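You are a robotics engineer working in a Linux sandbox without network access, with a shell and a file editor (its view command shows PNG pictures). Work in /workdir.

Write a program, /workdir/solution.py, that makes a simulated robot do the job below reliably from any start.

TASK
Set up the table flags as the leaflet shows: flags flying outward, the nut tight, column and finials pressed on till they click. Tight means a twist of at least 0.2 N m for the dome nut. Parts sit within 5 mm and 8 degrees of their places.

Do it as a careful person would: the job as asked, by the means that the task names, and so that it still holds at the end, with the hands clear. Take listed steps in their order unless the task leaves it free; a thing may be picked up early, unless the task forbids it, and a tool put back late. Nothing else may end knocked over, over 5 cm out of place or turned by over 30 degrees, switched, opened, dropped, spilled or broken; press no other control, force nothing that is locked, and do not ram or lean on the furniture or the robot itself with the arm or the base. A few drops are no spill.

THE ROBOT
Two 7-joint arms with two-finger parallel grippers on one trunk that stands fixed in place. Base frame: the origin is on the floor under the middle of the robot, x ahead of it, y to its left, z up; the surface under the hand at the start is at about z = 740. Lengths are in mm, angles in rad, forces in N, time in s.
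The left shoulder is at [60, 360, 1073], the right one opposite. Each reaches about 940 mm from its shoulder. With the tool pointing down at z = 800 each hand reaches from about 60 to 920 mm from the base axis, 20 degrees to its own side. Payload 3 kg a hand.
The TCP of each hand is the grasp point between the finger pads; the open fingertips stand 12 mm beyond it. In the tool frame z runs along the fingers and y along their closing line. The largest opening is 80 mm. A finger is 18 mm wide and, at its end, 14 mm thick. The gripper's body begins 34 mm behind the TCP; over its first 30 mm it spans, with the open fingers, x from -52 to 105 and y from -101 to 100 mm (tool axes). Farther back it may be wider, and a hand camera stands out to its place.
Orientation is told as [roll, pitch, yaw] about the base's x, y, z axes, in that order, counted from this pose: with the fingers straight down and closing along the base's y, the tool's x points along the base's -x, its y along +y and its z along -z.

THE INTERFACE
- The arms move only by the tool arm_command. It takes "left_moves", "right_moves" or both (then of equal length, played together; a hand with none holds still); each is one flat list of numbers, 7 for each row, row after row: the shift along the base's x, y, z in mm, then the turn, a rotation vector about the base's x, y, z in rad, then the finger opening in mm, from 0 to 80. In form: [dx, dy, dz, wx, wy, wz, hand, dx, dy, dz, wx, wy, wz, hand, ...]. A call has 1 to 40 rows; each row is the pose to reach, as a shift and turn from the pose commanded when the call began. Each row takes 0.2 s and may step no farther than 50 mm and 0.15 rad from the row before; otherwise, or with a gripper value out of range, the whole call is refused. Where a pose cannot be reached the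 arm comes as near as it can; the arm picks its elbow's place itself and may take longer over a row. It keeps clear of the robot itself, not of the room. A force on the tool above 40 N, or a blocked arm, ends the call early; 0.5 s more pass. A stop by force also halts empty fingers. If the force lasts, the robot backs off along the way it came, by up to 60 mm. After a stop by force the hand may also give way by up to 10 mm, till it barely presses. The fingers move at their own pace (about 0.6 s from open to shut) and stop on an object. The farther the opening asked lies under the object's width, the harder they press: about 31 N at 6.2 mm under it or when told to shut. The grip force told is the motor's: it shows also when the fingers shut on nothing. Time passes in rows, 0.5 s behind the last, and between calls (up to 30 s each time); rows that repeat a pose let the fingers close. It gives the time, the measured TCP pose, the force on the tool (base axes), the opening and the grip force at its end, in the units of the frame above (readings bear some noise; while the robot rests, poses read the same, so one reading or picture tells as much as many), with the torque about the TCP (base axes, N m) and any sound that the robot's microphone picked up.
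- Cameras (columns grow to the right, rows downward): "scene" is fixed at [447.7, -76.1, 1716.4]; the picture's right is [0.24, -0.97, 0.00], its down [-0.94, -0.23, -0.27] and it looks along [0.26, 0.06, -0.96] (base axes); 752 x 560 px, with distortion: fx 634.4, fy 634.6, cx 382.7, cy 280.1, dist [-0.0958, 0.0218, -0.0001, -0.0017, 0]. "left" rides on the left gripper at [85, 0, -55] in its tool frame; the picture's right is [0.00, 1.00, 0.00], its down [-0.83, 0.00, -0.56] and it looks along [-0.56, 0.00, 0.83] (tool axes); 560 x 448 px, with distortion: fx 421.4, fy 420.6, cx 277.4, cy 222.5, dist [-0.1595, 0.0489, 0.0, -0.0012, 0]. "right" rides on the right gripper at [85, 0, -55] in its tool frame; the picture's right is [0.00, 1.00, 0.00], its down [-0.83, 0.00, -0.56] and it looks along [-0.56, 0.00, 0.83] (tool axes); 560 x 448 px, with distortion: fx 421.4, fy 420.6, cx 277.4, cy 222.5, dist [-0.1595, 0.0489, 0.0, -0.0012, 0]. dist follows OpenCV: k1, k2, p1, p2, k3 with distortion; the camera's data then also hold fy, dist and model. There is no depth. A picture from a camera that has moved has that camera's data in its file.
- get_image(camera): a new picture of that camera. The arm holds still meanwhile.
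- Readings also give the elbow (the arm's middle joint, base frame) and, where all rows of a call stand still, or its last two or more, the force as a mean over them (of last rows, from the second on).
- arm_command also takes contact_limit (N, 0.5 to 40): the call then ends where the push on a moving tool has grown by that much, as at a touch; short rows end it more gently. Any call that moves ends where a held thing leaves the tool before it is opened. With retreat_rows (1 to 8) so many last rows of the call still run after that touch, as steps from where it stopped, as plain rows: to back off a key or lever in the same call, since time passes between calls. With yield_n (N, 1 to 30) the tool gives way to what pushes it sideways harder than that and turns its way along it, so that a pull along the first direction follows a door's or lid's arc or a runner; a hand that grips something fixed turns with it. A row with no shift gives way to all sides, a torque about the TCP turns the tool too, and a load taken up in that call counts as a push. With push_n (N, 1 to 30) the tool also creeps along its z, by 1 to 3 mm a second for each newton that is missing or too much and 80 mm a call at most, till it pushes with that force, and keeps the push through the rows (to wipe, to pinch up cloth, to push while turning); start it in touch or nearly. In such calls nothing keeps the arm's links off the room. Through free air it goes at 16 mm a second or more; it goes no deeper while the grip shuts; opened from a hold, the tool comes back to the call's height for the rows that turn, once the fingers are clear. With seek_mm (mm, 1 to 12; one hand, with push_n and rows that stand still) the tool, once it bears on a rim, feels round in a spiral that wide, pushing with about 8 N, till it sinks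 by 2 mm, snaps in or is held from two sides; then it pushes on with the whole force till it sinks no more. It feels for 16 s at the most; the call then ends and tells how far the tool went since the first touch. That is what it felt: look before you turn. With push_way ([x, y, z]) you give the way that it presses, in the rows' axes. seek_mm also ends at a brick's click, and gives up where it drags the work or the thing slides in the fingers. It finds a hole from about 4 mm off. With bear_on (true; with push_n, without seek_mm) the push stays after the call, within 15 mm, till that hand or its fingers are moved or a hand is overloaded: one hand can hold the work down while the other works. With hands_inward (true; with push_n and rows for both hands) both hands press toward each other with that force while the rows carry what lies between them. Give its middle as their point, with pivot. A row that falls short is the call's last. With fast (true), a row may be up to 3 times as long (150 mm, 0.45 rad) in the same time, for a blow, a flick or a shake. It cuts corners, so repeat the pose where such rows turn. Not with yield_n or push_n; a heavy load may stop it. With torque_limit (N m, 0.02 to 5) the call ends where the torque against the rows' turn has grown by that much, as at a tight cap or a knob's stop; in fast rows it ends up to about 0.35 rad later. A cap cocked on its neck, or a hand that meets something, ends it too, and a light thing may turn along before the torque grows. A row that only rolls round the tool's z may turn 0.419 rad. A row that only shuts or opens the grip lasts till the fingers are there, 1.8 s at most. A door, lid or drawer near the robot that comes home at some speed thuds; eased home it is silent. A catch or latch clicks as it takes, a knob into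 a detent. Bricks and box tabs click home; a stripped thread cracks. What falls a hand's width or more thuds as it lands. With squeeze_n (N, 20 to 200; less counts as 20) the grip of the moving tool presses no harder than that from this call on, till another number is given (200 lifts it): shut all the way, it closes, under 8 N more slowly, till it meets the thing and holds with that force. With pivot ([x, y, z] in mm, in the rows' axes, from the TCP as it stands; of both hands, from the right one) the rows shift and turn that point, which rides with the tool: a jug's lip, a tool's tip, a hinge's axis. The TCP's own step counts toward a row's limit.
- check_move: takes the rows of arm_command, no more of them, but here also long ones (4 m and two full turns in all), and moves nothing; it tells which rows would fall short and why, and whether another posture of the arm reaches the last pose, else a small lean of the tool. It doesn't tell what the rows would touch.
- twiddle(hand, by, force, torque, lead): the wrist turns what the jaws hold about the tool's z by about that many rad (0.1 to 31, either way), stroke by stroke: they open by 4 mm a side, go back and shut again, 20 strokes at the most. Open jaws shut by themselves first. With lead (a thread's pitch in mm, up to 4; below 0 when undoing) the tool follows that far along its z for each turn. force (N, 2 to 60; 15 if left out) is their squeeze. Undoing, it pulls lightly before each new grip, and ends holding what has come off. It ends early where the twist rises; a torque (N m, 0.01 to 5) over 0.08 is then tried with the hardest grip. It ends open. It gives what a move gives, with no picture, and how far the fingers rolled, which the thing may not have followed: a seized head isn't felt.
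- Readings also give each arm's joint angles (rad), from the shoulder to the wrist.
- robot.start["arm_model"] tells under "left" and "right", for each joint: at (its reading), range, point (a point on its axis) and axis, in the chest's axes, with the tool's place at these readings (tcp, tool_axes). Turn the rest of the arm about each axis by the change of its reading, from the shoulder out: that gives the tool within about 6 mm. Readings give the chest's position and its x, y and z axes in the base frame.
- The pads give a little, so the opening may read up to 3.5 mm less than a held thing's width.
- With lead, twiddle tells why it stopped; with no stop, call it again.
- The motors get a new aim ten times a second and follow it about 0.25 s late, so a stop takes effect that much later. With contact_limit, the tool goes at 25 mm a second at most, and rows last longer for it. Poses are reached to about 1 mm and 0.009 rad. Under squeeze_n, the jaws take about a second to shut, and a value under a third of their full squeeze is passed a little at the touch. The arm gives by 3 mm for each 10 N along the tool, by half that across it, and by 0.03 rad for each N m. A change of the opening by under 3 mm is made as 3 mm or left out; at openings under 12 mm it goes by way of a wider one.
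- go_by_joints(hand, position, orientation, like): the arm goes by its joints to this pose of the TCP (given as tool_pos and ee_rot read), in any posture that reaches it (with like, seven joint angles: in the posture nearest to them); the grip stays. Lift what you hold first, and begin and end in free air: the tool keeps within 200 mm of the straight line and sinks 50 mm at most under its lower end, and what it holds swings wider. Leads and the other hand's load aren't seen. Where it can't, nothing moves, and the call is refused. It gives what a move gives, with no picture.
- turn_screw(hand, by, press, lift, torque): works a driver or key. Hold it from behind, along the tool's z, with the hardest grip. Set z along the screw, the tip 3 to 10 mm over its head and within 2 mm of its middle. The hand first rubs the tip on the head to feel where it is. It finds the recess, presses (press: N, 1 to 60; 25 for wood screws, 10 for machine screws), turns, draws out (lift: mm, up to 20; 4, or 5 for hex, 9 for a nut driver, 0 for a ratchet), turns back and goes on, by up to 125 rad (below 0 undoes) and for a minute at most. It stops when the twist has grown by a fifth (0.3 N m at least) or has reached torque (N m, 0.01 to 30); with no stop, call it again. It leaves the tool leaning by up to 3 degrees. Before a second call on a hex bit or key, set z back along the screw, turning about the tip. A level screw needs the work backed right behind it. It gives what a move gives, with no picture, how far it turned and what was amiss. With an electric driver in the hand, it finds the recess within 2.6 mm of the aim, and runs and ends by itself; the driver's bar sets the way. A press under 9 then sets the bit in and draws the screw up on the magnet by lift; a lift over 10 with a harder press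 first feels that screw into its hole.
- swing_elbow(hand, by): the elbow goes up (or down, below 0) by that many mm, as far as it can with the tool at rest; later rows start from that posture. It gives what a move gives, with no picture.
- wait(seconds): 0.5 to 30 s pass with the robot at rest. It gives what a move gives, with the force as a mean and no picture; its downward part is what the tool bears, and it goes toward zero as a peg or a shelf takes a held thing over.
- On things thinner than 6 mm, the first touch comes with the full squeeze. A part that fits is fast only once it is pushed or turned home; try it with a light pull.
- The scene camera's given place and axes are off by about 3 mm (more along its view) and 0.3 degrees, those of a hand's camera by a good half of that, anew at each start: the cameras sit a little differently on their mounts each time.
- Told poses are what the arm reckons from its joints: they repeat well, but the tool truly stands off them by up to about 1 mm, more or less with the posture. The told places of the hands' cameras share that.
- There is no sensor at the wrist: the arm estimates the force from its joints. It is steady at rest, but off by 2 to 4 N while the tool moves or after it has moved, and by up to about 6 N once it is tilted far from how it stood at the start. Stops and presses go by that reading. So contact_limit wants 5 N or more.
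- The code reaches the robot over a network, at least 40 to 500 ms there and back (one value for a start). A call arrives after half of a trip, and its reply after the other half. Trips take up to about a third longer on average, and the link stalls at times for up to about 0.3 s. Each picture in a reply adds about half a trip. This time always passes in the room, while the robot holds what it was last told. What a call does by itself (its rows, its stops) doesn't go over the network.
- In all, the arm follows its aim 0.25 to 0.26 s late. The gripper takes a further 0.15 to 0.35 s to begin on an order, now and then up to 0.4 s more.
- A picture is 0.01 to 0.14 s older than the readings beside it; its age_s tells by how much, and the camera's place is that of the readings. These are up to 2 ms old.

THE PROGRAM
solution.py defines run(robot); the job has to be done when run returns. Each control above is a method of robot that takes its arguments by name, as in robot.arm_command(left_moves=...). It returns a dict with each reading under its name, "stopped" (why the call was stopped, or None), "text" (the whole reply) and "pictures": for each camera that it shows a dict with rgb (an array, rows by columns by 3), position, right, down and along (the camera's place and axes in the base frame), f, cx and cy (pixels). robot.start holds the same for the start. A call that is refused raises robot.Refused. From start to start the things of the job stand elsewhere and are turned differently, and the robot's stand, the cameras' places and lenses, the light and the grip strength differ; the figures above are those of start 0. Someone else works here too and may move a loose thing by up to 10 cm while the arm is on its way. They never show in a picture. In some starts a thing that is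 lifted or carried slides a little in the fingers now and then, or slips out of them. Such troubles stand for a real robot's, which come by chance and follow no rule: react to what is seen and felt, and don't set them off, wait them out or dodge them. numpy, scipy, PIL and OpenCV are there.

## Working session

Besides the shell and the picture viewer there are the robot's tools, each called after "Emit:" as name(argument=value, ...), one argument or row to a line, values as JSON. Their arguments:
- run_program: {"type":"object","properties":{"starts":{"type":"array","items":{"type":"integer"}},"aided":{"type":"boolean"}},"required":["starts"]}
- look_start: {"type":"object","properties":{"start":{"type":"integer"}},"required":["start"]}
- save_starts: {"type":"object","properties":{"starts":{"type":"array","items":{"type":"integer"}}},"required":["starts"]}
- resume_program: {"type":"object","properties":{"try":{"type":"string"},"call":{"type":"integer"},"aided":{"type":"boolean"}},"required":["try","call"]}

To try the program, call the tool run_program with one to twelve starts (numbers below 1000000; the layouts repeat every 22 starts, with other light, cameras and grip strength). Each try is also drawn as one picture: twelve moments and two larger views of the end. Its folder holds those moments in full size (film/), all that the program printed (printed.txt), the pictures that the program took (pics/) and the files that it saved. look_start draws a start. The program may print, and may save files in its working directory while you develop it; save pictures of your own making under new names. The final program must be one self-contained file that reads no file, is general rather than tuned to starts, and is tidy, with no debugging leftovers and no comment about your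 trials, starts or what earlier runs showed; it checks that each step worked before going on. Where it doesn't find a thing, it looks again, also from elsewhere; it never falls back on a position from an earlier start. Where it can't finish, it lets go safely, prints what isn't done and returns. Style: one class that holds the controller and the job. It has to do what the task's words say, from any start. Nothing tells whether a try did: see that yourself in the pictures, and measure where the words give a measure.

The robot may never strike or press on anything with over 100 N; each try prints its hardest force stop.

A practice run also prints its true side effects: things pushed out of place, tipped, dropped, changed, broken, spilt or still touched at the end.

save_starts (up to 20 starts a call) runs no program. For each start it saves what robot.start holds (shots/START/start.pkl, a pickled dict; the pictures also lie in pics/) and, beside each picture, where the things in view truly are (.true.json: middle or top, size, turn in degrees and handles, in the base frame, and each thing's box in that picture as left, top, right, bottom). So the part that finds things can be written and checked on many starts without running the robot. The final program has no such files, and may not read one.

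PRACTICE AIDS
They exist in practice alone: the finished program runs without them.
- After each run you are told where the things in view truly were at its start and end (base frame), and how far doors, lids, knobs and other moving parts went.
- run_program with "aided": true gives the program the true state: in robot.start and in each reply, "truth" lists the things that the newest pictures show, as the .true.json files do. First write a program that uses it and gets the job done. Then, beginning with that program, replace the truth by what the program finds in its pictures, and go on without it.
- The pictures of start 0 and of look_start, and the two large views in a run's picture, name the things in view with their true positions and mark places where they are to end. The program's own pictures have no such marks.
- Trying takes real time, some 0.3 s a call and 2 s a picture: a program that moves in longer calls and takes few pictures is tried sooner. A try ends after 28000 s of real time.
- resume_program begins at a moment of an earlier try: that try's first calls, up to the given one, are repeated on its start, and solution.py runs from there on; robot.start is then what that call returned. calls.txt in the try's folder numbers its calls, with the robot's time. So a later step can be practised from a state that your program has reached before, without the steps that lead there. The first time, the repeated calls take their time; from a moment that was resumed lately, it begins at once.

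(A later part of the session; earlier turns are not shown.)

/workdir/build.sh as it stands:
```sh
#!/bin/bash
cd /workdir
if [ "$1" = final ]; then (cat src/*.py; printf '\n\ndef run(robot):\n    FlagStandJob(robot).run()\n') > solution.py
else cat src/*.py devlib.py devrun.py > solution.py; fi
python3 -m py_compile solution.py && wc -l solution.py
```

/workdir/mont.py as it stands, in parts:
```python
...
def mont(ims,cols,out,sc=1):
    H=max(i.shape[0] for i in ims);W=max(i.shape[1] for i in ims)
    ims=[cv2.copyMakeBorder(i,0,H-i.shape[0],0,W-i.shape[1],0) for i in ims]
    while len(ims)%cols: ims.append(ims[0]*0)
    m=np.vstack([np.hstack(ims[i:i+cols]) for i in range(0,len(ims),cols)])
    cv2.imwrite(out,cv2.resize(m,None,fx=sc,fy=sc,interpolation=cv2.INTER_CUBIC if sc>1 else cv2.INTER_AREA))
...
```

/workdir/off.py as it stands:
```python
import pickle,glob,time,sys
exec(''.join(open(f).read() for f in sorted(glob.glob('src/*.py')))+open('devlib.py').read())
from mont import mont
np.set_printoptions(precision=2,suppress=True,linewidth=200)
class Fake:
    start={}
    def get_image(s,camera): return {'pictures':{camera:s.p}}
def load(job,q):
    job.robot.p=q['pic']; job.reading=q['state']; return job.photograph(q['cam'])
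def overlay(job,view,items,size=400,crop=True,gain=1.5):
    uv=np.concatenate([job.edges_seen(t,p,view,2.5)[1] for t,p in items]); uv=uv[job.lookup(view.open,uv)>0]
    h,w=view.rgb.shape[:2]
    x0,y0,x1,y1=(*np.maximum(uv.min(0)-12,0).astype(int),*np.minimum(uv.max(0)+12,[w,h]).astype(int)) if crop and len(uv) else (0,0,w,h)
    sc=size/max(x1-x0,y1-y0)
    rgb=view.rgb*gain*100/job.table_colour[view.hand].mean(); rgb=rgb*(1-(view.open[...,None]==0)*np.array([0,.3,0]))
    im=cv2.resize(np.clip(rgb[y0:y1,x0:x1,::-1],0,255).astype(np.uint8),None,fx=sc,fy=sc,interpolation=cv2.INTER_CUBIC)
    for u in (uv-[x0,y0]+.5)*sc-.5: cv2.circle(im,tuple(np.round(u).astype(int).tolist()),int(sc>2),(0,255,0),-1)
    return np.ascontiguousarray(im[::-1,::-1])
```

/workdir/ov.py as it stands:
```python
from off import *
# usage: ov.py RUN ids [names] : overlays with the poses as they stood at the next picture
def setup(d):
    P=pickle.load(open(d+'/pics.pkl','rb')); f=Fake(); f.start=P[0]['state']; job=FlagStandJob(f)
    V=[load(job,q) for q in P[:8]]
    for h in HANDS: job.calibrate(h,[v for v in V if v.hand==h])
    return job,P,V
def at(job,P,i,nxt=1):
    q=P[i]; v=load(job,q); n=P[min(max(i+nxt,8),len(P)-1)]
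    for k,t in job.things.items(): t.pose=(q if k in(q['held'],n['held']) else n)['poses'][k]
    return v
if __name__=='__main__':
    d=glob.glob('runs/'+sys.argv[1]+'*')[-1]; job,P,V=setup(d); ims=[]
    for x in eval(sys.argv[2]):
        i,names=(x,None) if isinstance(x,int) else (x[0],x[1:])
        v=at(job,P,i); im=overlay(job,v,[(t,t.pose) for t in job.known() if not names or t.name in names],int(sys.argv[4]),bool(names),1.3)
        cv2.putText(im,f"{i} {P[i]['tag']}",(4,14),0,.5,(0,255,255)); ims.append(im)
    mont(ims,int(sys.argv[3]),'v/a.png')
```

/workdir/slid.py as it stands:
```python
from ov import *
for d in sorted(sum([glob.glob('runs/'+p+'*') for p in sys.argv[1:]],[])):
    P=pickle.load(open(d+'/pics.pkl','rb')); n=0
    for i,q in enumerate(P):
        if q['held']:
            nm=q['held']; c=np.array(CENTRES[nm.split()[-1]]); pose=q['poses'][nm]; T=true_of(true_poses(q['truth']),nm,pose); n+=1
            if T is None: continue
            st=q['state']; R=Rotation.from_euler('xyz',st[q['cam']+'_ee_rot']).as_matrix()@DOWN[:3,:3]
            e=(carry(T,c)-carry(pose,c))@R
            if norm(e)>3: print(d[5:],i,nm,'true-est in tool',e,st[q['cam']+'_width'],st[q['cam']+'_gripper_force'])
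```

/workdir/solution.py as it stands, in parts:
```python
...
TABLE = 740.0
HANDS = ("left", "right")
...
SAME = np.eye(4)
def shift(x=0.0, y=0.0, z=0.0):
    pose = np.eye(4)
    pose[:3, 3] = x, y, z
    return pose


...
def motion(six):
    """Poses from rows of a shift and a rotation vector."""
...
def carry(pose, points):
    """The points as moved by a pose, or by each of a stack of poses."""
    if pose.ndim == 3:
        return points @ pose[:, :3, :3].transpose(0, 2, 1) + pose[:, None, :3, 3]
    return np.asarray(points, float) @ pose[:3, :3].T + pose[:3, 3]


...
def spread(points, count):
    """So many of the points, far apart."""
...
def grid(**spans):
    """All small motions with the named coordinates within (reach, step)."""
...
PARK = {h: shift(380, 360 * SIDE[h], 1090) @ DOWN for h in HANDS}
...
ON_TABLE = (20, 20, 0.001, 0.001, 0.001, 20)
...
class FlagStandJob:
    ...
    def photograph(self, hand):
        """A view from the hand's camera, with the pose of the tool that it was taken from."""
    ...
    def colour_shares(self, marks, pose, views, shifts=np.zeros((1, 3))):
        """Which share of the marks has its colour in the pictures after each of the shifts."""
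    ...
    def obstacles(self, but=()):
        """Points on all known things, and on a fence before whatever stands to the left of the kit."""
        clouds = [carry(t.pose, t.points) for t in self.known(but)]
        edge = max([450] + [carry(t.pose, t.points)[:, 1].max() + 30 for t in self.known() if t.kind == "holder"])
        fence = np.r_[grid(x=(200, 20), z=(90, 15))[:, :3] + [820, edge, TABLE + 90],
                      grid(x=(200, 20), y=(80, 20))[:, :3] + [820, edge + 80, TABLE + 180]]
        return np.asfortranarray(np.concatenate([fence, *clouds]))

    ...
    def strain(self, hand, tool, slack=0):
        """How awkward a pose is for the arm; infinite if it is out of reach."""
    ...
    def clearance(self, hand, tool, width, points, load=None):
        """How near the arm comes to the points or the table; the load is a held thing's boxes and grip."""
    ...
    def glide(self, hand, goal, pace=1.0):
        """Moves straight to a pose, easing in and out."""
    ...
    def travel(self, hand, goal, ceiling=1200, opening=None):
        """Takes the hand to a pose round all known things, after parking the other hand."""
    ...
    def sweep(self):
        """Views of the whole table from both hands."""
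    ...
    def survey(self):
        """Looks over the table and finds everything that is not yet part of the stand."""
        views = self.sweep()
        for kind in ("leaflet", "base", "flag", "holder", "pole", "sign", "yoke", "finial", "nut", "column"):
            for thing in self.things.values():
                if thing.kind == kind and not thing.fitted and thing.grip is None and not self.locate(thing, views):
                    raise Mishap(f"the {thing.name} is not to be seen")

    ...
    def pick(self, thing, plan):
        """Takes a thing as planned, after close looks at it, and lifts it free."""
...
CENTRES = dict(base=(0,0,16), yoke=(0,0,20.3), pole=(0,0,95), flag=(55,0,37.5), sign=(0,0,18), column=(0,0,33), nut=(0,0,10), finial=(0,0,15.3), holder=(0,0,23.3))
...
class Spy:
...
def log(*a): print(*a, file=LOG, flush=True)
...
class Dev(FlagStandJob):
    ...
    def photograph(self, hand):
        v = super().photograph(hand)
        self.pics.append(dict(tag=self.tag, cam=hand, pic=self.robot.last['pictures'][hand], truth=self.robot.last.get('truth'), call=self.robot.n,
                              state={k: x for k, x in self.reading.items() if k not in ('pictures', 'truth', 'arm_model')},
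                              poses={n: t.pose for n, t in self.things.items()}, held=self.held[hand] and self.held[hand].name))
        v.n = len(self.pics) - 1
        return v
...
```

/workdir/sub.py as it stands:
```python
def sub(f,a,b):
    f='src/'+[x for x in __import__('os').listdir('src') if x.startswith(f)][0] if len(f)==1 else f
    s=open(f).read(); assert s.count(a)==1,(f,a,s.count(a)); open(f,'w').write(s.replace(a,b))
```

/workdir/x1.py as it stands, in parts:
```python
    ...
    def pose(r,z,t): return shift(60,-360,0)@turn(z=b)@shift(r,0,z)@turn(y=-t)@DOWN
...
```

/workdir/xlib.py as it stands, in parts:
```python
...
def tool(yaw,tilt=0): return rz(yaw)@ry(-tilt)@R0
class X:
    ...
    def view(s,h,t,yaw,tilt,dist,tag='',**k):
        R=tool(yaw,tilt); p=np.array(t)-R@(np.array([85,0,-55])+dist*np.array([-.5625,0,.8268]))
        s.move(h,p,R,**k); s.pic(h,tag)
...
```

```bash
cd /workdir && export OMP_NUM_THREADS=1 OPENBLAS_NUM_THREADS=1; cat > e3.py <<'E'
from sub import sub
# table edges
sub('c','''                 "beech": (tint > 0.1) & (warm < 0.3) & (yellow < 0.33)}''','''                 "beech": (tint > 0.1) & (warm < 0.3) & (yellow < 0.33), "table": (tint > -0.14) & (light > -0.6)}''')
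sub('c','''    @staticmethod
    def table_places(step):
        return grid(x=(340, step), y=(460, step))[:, :3] + [810, 15, TABLE]
''','''    def measure_table(self, views):
        """Finds the table's front edge and its right end, beyond which the floor shows."""
        def edge(line, across):
            return line[np.cumsum(self.colour_shares([("table", across[:, :3])], SAME, views, line) - 0.4).argmin()]
        front = edge(grid(x=(130, 2))[:, :3] + [550, 80, TABLE], grid(y=(250, 10)))[0]
        self.corner = np.array([front, edge(grid(y=(250, 2))[:, :3] + [front + 30, -300, TABLE], grid(x=(20, 4)))[1]])

    def inland(self, points):
        """How far the points are from the table's edges, seen from above."""
        return (points[..., :2] - self.corner).min(-1)

    def table_places(self, step):
        places = grid(x=(340, step), y=(480, step))[:, :3] + [810, 0, TABLE]
        return places[self.inland(places) > -step]
''')
sub('a',"        self.site = None  # where the base is to stand\n","        self.corner = None  # of the table, at the front right\n        self.site = None  # where the base is to stand\n")
sub('f','''        views = self.sweep()
''','''        views = self.sweep()
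        if self.corner is None:
            self.measure_table(views)
''')
sub('g','''2 * (feet[..., 0] - 510),''','''self.inland(feet) - 10,''')
sub('g','''        spots = grid(x=(90, 15), y=(330, 15), rz=(thing.period // 2, 45)) + [640, 30, TABLE, 0, 0, 0]
''','''        spots = grid(x=(105, 15), y=(375, 15), rz=(thing.period // 2, 45)) + [645, 0, TABLE, 0, 0, 0]
        spots = spots[norm(spots[:, :3] - thing.pose[:3, 3], axis=1).argsort()]
''')
sub('g','''        for wanted in (50, 30, 15):
            if (room > wanted).any():
                poses = motion(spread(spots[room > wanted], 10 + thing.period // 6))''','''        for wanted, nearest in product((45, 30, 15), (30, None)):
            if (room > wanted).any():
                poses = motion(spread(spots[room > wanted][:nearest], 10 + thing.period // 9))''')
# occlusion by a held thing as it was in that view
sub('c','''            near = norm(np.cross(rays, carry(other.pose, other.middle) - eye), axis=1) < other.radius
            if near.any():
                back = inv(other.pose)''','''            pose = view.tool @ other.grip if other is self.held[view.hand] else other.pose
            near = norm(np.cross(rays, carry(pose, other.middle) - eye), axis=1) < other.radius
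            if near.any():
                back = inv(pose)''')
# flag
sub('f','''grid(x=(4, 1), y=(4, 1), rz=(20, 1)), (5, 5, 0.001, 1, 1, 10)''','''grid(x=(4, 1), y=(4, 1), rz=(20, 1)), ON_TABLE''')
sub('d','''"flag": (0, 180)''','''"flag": (-18, 18, 162, 198)''')
E
python3 e3.py; cat > t16.py <<'E'
from ov import *
for d in sorted(glob.glob('runs/02[24]_*')):
    job,P,V=setup(d); job.measure_table(V); print(d[9:],job.corner,end='; ')
E
python3 t16.py
cat > x2.py <<'E'

class Exp(Dev):
    def run(s):
        s.survey(); rng=np.random.default_rng(int(s.things['base'].pose[0,3]*100)); b=s.things['base'].pose[:3,3]
        for name in ('column','left finial','right finial','nut','yoke','left pole','right pole','left flag','right flag','sign'):
            t=s.things[name]
            try:
                plan=s.plan(t,[t.pose],lift=60)
                if not plan: continue
                s.pick(t,plan); h=plan.hand
                rise={'pole':rng.uniform(60,130),'flag':rng.uniform(30,230),'finial':rng.uniform(60,260)}.get(t.kind,rng.uniform(50,110))
                for k in range(20):
                    to=t.pose[:3,3]+rng.uniform(0.2,1)*(np.array([690,b[1],0])-t.pose[:3,3])
                    goal=shift(*(to-t.pose[:3,3])[:2],rise+3*k)@s.tool[h]
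                    if s.strain(h,goal)<np.inf and s.clearance(h,goal,20,s.obstacles([t]),(t.boxes,t.grip))>15: break
                s.travel(h,goal); s.tag='held '+name; s.photograph(h)
                log('DROP',name,carry(t.pose,CENTRES[t.kind]))
                s.held[h]=t.grip=t.pose=None; s.opening[h]=60; s.glide(h,shift(z=15)@goal)
            except Mishap as m:
                log('MISHAP',m)
                if any(s.held.values()): break
        for h in HANDS: s.travel(h,PARK[h])
        s.sweep()
        seen=set()
        for q in s.pics[-8:]:
            for t in q['truth']:
                k=(t['name'],tuple(t.get('centre',())))
                if k not in seen and any(w in t['name'] for w in ('flag','finial','dome','yoke','column','sign')) and 'holder' not in t['name']: seen.add(k); log('REST',t)
def run(robot):
    job = Exp(Spy(robot))
    try: job.run()
    except Exception as e: log(traceback.format_exc()); print('FAILED', repr(e))
    finally: pickle.dump(job.pics, open('pics.pkl', 'wb'))
E
./build.sh; cat x2.py >> solution.py
```

```text
start51 [ 502. -352.]; start52 [ 502. -402.]; start55 [ 500. -350.]; start56 [ 502. -450.]; start57 [ 500. -352.]; start58 [ 500. -402.]; start59 [ 502. -454.]; start60 [ 500. -350.]; start61 [ 504. -450.]; start62 [ 502. -354.]; start64 [ 502. -452.]; start65 [ 502. -350.]; start11 [ 502. -352.]; start12 [ 500. -452.]; start14 [ 502. -400.]; start17 [ 502. -454.]; start18 [ 502. -348.]; start20 [ 502. -450.]; start21 [ 504. -354.]; start3 [ 550. -250.]; start5 [ 500. -450.]; start7 [ 500. -352.]; start8 [ 502. -398.]; start9 [ 552. -398.]; 1407 solution.py
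```

Emit:
run_program(
  starts=[23,26,28,32,37,41],
  aided=true,
)

```text
start 23: the program ran to its end; ended at 345 s after 157 calls; force stops 0; side effects: none; picture: runs/025_start23/film.png
truly, at the start (base frame, mm): flag stand base middle [746.0, -20.0, 756.0], turned 102.0 degrees; two socket yoke middle [580.0, -274.0, 760.0], turned 100.0 degrees; flag pole middle [720.0, 171.0, 847.0], turned -105.0 degrees; blue flag middle [680.0, 235.0, 789.0], turned 75.0 degrees; flag pole middle [794.0, -219.0, 847.0], turned -96.0 degrees; red flag middle [735.0, -260.0, 789.0], turned -96.0 degrees; welcome sign middle [633.0, 242.0, 770.0], turned -105.0 degrees; square column middle [545.0, 179.0, 773.0], turned -52.0 degrees; dome nut middle [616.0, 77.0, 750.0], turned -18.0 degrees; spear finial middle [560.0, 49.0, 755.0], turned -106.0 degrees; spear finial middle [569.0, -16.0, 755.0], turned -89.0 degrees; flag holder middle [684.0, 229.0, 763.0], turned -105.0 degrees; flag holder middle [741.0, -256.0, 763.0], turned -96.0 degrees; grooved post middle [775.0, 531.0, 834.0], turned -90.0 degrees; thumb nut middle [655.0, 530.0, 748.0], turned -180.0 degrees; grooved post middle [775.0, 596.0, 834.0], turned -90.0 degrees
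truly, at the end (base frame, mm): flag stand base middle [746.0, -20.0, 756.0], turned 102.0 degrees; two socket yoke middle [636.0, -146.0, 760.0], turned 100.0 degrees; flag pole middle [764.0, -8.0, 770.0], turned 60.0 degrees; blue flag middle [696.0, 117.0, 764.0], turned 32.0 degrees; flag pole middle [810.0, -201.0, 759.0], turned -144.0 degrees; red flag middle [670.0, -141.0, 767.0], turned -92.0 degrees; welcome sign middle [632.0, 48.0, 754.0], turned -101.0 degrees; square column middle [596.0, 110.0, 773.0], turned -52.0 degrees; dome nut middle [616.0, 77.0, 750.0], turned -19.0 degrees; spear finial middle [651.0, 4.0, 747.0], turned 168.0 degrees; spear finial middle [643.0, -18.0, 755.0], turned -87.0 degrees; flag holder middle [741.0, -256.0, 763.0], turned -96.0 degrees; leaflet middle [1009.0, -44.0, 873.0], turned -84.0 degrees

start 26: the program ran to its end; ended at 344 s after 167 calls; force stops 0; side effects: none; picture: runs/025_start26/film.png
truly, at the start (base frame, mm): flag stand base middle [796.0, 69.0, 756.0], turned -169.0 degrees; two socket yoke middle [610.0, 0.0, 760.0], turned 92.0 degrees; flag pole middle [793.0, 288.0, 847.0], turned -61.0 degrees; blue flag middle [721.0, 307.0, 789.0], turned 119.0 degrees; flag pole middle [831.0, -113.0, 847.0], turned -118.0 degrees; red flag middle [761.0, -130.0, 789.0], turned -118.0 degrees; welcome sign middle [682.0, 280.0, 770.0], turned -61.0 degrees; square column middle [580.0, 232.0, 773.0], turned 140.0 degrees; dome nut middle [592.0, -89.0, 750.0], turned 91.0 degrees; spear finial middle [609.0, 93.0, 755.0], turned 85.0 degrees; spear finial middle [515.0, 58.0, 755.0], turned 119.0 degrees; flag holder middle [768.0, -128.0, 763.0], turned -118.0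 degrees; flag holder middle [727.0, 305.0, 763.0], turned -61.0 degrees
truly, at the end (base frame, mm): flag stand base middle [796.0, 69.0, 756.0], turned -169.0 degrees; two socket yoke middle [655.0, 37.0, 760.0], turned 73.0 degrees; flag pole middle [794.0, 100.0, 774.0], turned -131.0 degrees; blue flag middle [658.0, 161.0, 772.0], turned 125.0 degrees; flag pole middle [732.0, -86.0, 759.0], turned 178.0 degrees; red flag middle [746.0, -79.0, 763.0], turned -109.0 degrees; welcome sign middle [675.0, 214.0, 743.0], turned -59.0 degrees; square column middle [655.0, 121.0, 773.0], turned 140.0 degrees; dome nut middle [660.0, -145.0, 750.0], turned 107.0 degrees; spear finial middle [597.0, 111.0, 747.0], turned -97.0 degrees; spear finial middle [596.0, 3.0, 747.0], turned -111.0 degrees; flag holder middle [768.0, -128.0, 763.0], turned -118.0 degrees

start 28: the program ran to its end; ended at 330 s after 164 calls; force stops 0; side effects: none; picture: runs/025_start28/film.png
truly, at the start (base frame, mm): flag stand base middle [756.0, 25.0, 756.0], turned -98.0 degrees; two socket yoke middle [613.0, 41.0, 760.0], turned -44.0 degrees; flag pole middle [779.0, 203.0, 847.0], turned -108.0 degrees; blue flag middle [744.0, 269.0, 789.0], turned 72.0 degrees; flag pole middle [699.0, -145.0, 847.0], turned -104.0 degrees; red flag middle [635.0, -178.0, 789.0], turned -104.0 degrees; welcome sign middle [698.0, 279.0, 770.0], turned -108.0 degrees; square column middle [545.0, 246.0, 773.0], turned 83.0 degrees; dome nut middle [594.0, 186.0, 750.0], turned -64.0 degrees; spear finial middle [596.0, 119.0, 755.0], turned 41.0 degrees; spear finial middle [585.0, 239.0, 755.0], turned -171.0 degrees; flag holder middle [641.0, -175.0, 763.0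], turned -104.0 degrees; flag holder middle [747.0, 263.0, 763.0], turned -108.0 degrees; grooved post middle [775.0, 581.0, 834.0], turned -90.0 degrees; thumb nut middle [655.0, 580.0, 748.0], turned 180.0 degrees
truly, at the end (base frame, mm): flag stand base middle [756.0, 25.0, 756.0], turned -98.0 degrees; two socket yoke middle [666.0, 27.0, 769.0], turned -42.0 degrees; flag pole middle [786.0, 92.0, 765.0], turned -170.0 degrees; blue flag middle [708.0, 90.0, 777.0], turned 74.0 degrees; flag pole middle [742.0, -149.0, 752.0], turned 4.0 degrees; red flag middle [662.0, -55.0, 763.0], turned -77.0 degrees; welcome sign middle [691.0, 76.0, 758.0], turned -108.0 degrees; square column middle [614.0, 141.0, 773.0], turned 83.0 degrees; dome nut middle [594.0, 186.0, 750.0], turned -64.0 degrees; spear finial middle [619.0, 93.0, 755.0], turned 41.0 degrees; spear finial middle [795.0, 164.0, 747.0], turned -62.0 degrees; flag holder middle [640.0, -175.0, 763.0], turned -104.0 degrees

start 32: the program ran to its end; ended at 387 s after 162 calls; force stops 0; side effects: none; picture: runs/025_start32/film.png
truly, at the start (base frame, mm): flag stand base middle [783.0, 95.0, 756.0], turned -55.0 degrees; two socket yoke middle [578.0, -57.0, 760.0], turned -94.0 degrees; flag pole middle [792.0, 244.0, 847.0], turned -110.0 degrees; blue flag middle [759.0, 312.0, 789.0], turned 70.0 degrees; flag pole middle [761.0, -66.0, 847.0], turned -65.0 degrees; red flag middle [732.0, -132.0, 789.0], turned -65.0 degrees; welcome sign middle [714.0, 323.0, 770.0], turned -110.0 degrees; square column middle [608.0, 345.0, 773.0], turned -141.0 degrees; dome nut middle [636.0, 155.0, 750.0], turned 128.0 degrees; spear finial middle [559.0, 34.0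, 755.0], turned -23.0 degrees; spear finial middle [625.0, 64.0, 755.0], turned 85.0 degrees; flag holder middle [735.0, -126.0, 763.0], turned -65.0 degrees; flag holder middle [762.0, 305.0, 763.0], turned -110.0 degrees; grooved post middle [775.0, 631.0, 834.0], turned -90.0 degrees
truly, at the end (base frame, mm): flag stand base middle [783.0, 95.0, 756.0], turned -55.0 degrees; two socket yoke middle [628.0, 63.0, 750.0], turned -90.0 degrees; flag pole middle [774.0, 125.0, 765.0], turned -169.0 degrees; blue flag middle [698.0, 185.0, 772.0], turned 59.0 degrees; flag pole middle [736.0, -8.0, 747.0], turned 62.0 degrees; red flag middle [749.0, -86.0, 773.0], turned -65.0 degrees; welcome sign middle [684.0, 384.0, 743.0], turned 78.0 degrees; square column middle [663.0, 179.0, 773.0], turned -142.0 degrees; dome nut middle [636.0, 155.0, 750.0], turned 128.0 degrees; spear finial middle [617.0, 85.0, 747.0], turned 93.0 degrees; spear finial middle [681.0, 2.0, 747.0], turned 43.0 degrees; flag holder middle [735.0, -126.0, 763.0], turned -65.0 degrees

start 37: the program ran to its end; ended at 357 s after 170 calls; force stops 0; side effects: none; picture: runs/025_start37/film.png
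truly, at the start (base frame, mm): flag stand base middle [741.0, -51.0, 756.0], turned -97.0 degrees; two socket yoke middle [555.0, 163.0, 760.0], turned 85.0 degrees; flag pole middle [765.0, 164.0, 847.0], turned -62.0 degrees; blue flag middle [693.0, 185.0, 789.0], turned 118.0 degrees; flag pole middle [691.0, -240.0, 847.0], turned -81.0 degrees; red flag middle [644.0, -295.0, 789.0], turned -81.0 degrees; welcome sign middle [654.0, 159.0, 770.0], turned -62.0 degrees; square column middle [800.0, -180.0, 773.0], turned -16.0 degrees; dome nut middle [598.0, -176.0, 750.0], turned -85.0 degrees; spear finial middle [568.0, -108.0, 755.0], turned 67.0 degrees; spear finial middle [591.0, -28.0, 755.0], turned 4.0 degrees; flag holder middle [700.0, 183.0, 763.0], turned -62.0 degrees; flag holder middle [649.0, -289.0, 763.0], turned -81.0 degrees; grooved post middle [775.0, 481.0, 834.0], turned -90.0 degrees
truly, at the end (base frame, mm): flag stand base middle [741.0, -51.0, 756.0], turned -97.0 degrees; two socket yoke middle [661.0, -15.0, 760.0], turned 94.0 degrees; flag pole middle [786.0, -39.0, 765.0], turned -107.0 degrees; blue flag middle [681.0, 67.0, 768.0], turned 174.0 degrees; flag pole middle [743.0, -213.0, 747.0], turned -147.0 degrees; red flag middle [654.0, -172.0, 750.0], turned -67.0 degrees; welcome sign middle [649.0, -16.0, 756.0], turned -32.0 degrees; square column middle [730.0, -96.0, 791.0], turned -15.0 degrees; dome nut middle [674.0, -82.0, 750.0], turned -91.0 degrees; spear finial middle [636.0, -39.0, 747.0], turned 96.0 degrees; spear finial middle [620.0, -30.0, 747.0], turned -74.0 degrees; flag holder middle [649.0, -289.0, 763.0], turned -81.0 degrees; leaflet middle [1024.0, -36.0, 873.0], turned -97.0 degrees

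start 41: the program ran to its end; ended at 324 s after 156 calls; force stops 0; side effects: none; picture: runs/025_start41/film.png
truly, at the start (base frame, mm): flag stand base middle [776.0, -6.0, 756.0], turned 132.0 degrees; two socket yoke middle [576.0, -118.0, 760.0], turned -156.0 degrees; flag pole middle [778.0, 150.0, 847.0], turned -107.0 degrees; blue flag middle [742.0, 216.0, 789.0], turned 73.0 degrees; flag pole middle [797.0, -203.0, 847.0], turned -104.0 degrees; red flag middle [732.0, -235.0, 789.0], turned -104.0 degrees; welcome sign middle [696.0, 225.0, 770.0], turned -107.0 degrees; square column middle [561.0, 277.0, 773.0], turned -103.0 degrees; dome nut middle [577.0, 94.0, 750.0], turned 109.0 degrees; spear finial middle [631.0, 209.0, 755.0], turned 112.0 degrees; spear finial middle [599.0, 4.0, 755.0], turned -126.0 degrees; flag holder middle [738.0, -232.0, 763.0], turned -104.0 degrees; flag holder middle [745.0, 210.0, 763.0], turned -107.0 degrees; thumb nut middle [655.0, 530.0, 748.0], turned 180.0 degrees; grooved post middle [775.0, 531.0, 834.0], turned -90.0 degrees
truly, at the end (base frame, mm): flag stand base middle [776.0, -6.0, 756.0], turned 132.0 degrees; two socket yoke middle [631.0, -126.0, 750.0], turned -168.0 degrees; flag pole middle [707.0, -100.0, 751.0], turned -162.0 degrees; blue flag middle [679.0, 116.0, 750.0], turned 64.0 degrees; flag pole middle [767.0, -158.0, 758.0], turned -168.0 degrees; red flag middle [676.0, -184.0, 760.0], turned -107.0 degrees; welcome sign middle [635.0, -134.0, 761.0], turned 81.0 degrees; square column middle [590.0, 213.0, 773.0], turned -103.0 degrees; dome nut middle [630.0, 57.0, 750.0], turned 110.0 degrees; spear finial middle [631.0, 209.0, 755.0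], turned 112.0 degrees; spear finial middle [638.0, 0.0, 755.0], turned -126.0 degrees; flag holder middle [738.0, -232.0, 763.0], turned -104.0 degrees; leaflet middle [1013.0, -31.0, 873.0], turned -96.0 degrees
```

```bash
cd /workdir && export OMP_NUM_THREADS=1 OPENBLAS_NUM_THREADS=1; grep -h "MISHAP\|left the tool" runs/025*/log.txt | cut -c1-150; python3 slid.py 025; cat > t17.py <<'E'
from ov import *
ims=[]; tilts={}
for d in sorted(glob.glob('runs/025_*')):
    job,P,V=setup(d); seen=set()
    for q in P[-8:]:
        for t in q['truth']:
            if 'tilt' in t and (t['name'],tuple(t['centre'])) not in seen: seen.add((t['name'],tuple(t['centre']))); tilts.setdefault(t['name'],[]).append(t['tilt'])
    v=load(job,P[-6]); ims.append(np.ascontiguousarray(np.clip(v.rgb*130/job.table_colour['left'].mean(),0,255).astype(np.uint8)[...,::-1]))
for k,v in tilts.items():
    if max(v)>0: print(k,v)
mont(ims,3,'v/a.png')
E
python3 t17.py
```

```text
MISHAP the hand touched something on its way to the nut
MISHAP the hand touched something on its way to the nut
MISHAP the hand touched something on its way to the nut
MISHAP the left finial is not where it was
   ! 71 ['stopped in row 8 (right hand): the held thing left the tool; the commanded pose is now the measured one']
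MISHAP the yoke slipped out of the fingers
025_start23 32 right flag true-est in tool [-2.29 -2.63 -0.44] 10.8 34.9
025_start26 34 right flag true-est in tool [-3.16 -2.4   0.55] 10.8 35.3
025_start28 32 right flag true-est in tool [-1.6  -3.14 -1.03] 10.8 45.0
025_start37 34 right flag true-est in tool [-1.95 -3.4  -0.39] 10.9 44.1
025_start41 28 left flag true-est in tool [ 0.54  2.91 -0.55] 10.9 27.2
two socket yoke [0, 0, 10, 93, 0, 93]
flag pole [83, 90, 74, 92, 90, 96, 90, 90, 95, 90, 85, 81]
blue flag [90, 37, 0, 38, 74, 89]
red flag [73, 76, 75, 58, 89, 106]
welcome sign [74, 90, 0, 90, 88, 93]
spear finial [90, 0, 90, 90, 0, 90, 90, 90, 90, 90, 0, 0]
```

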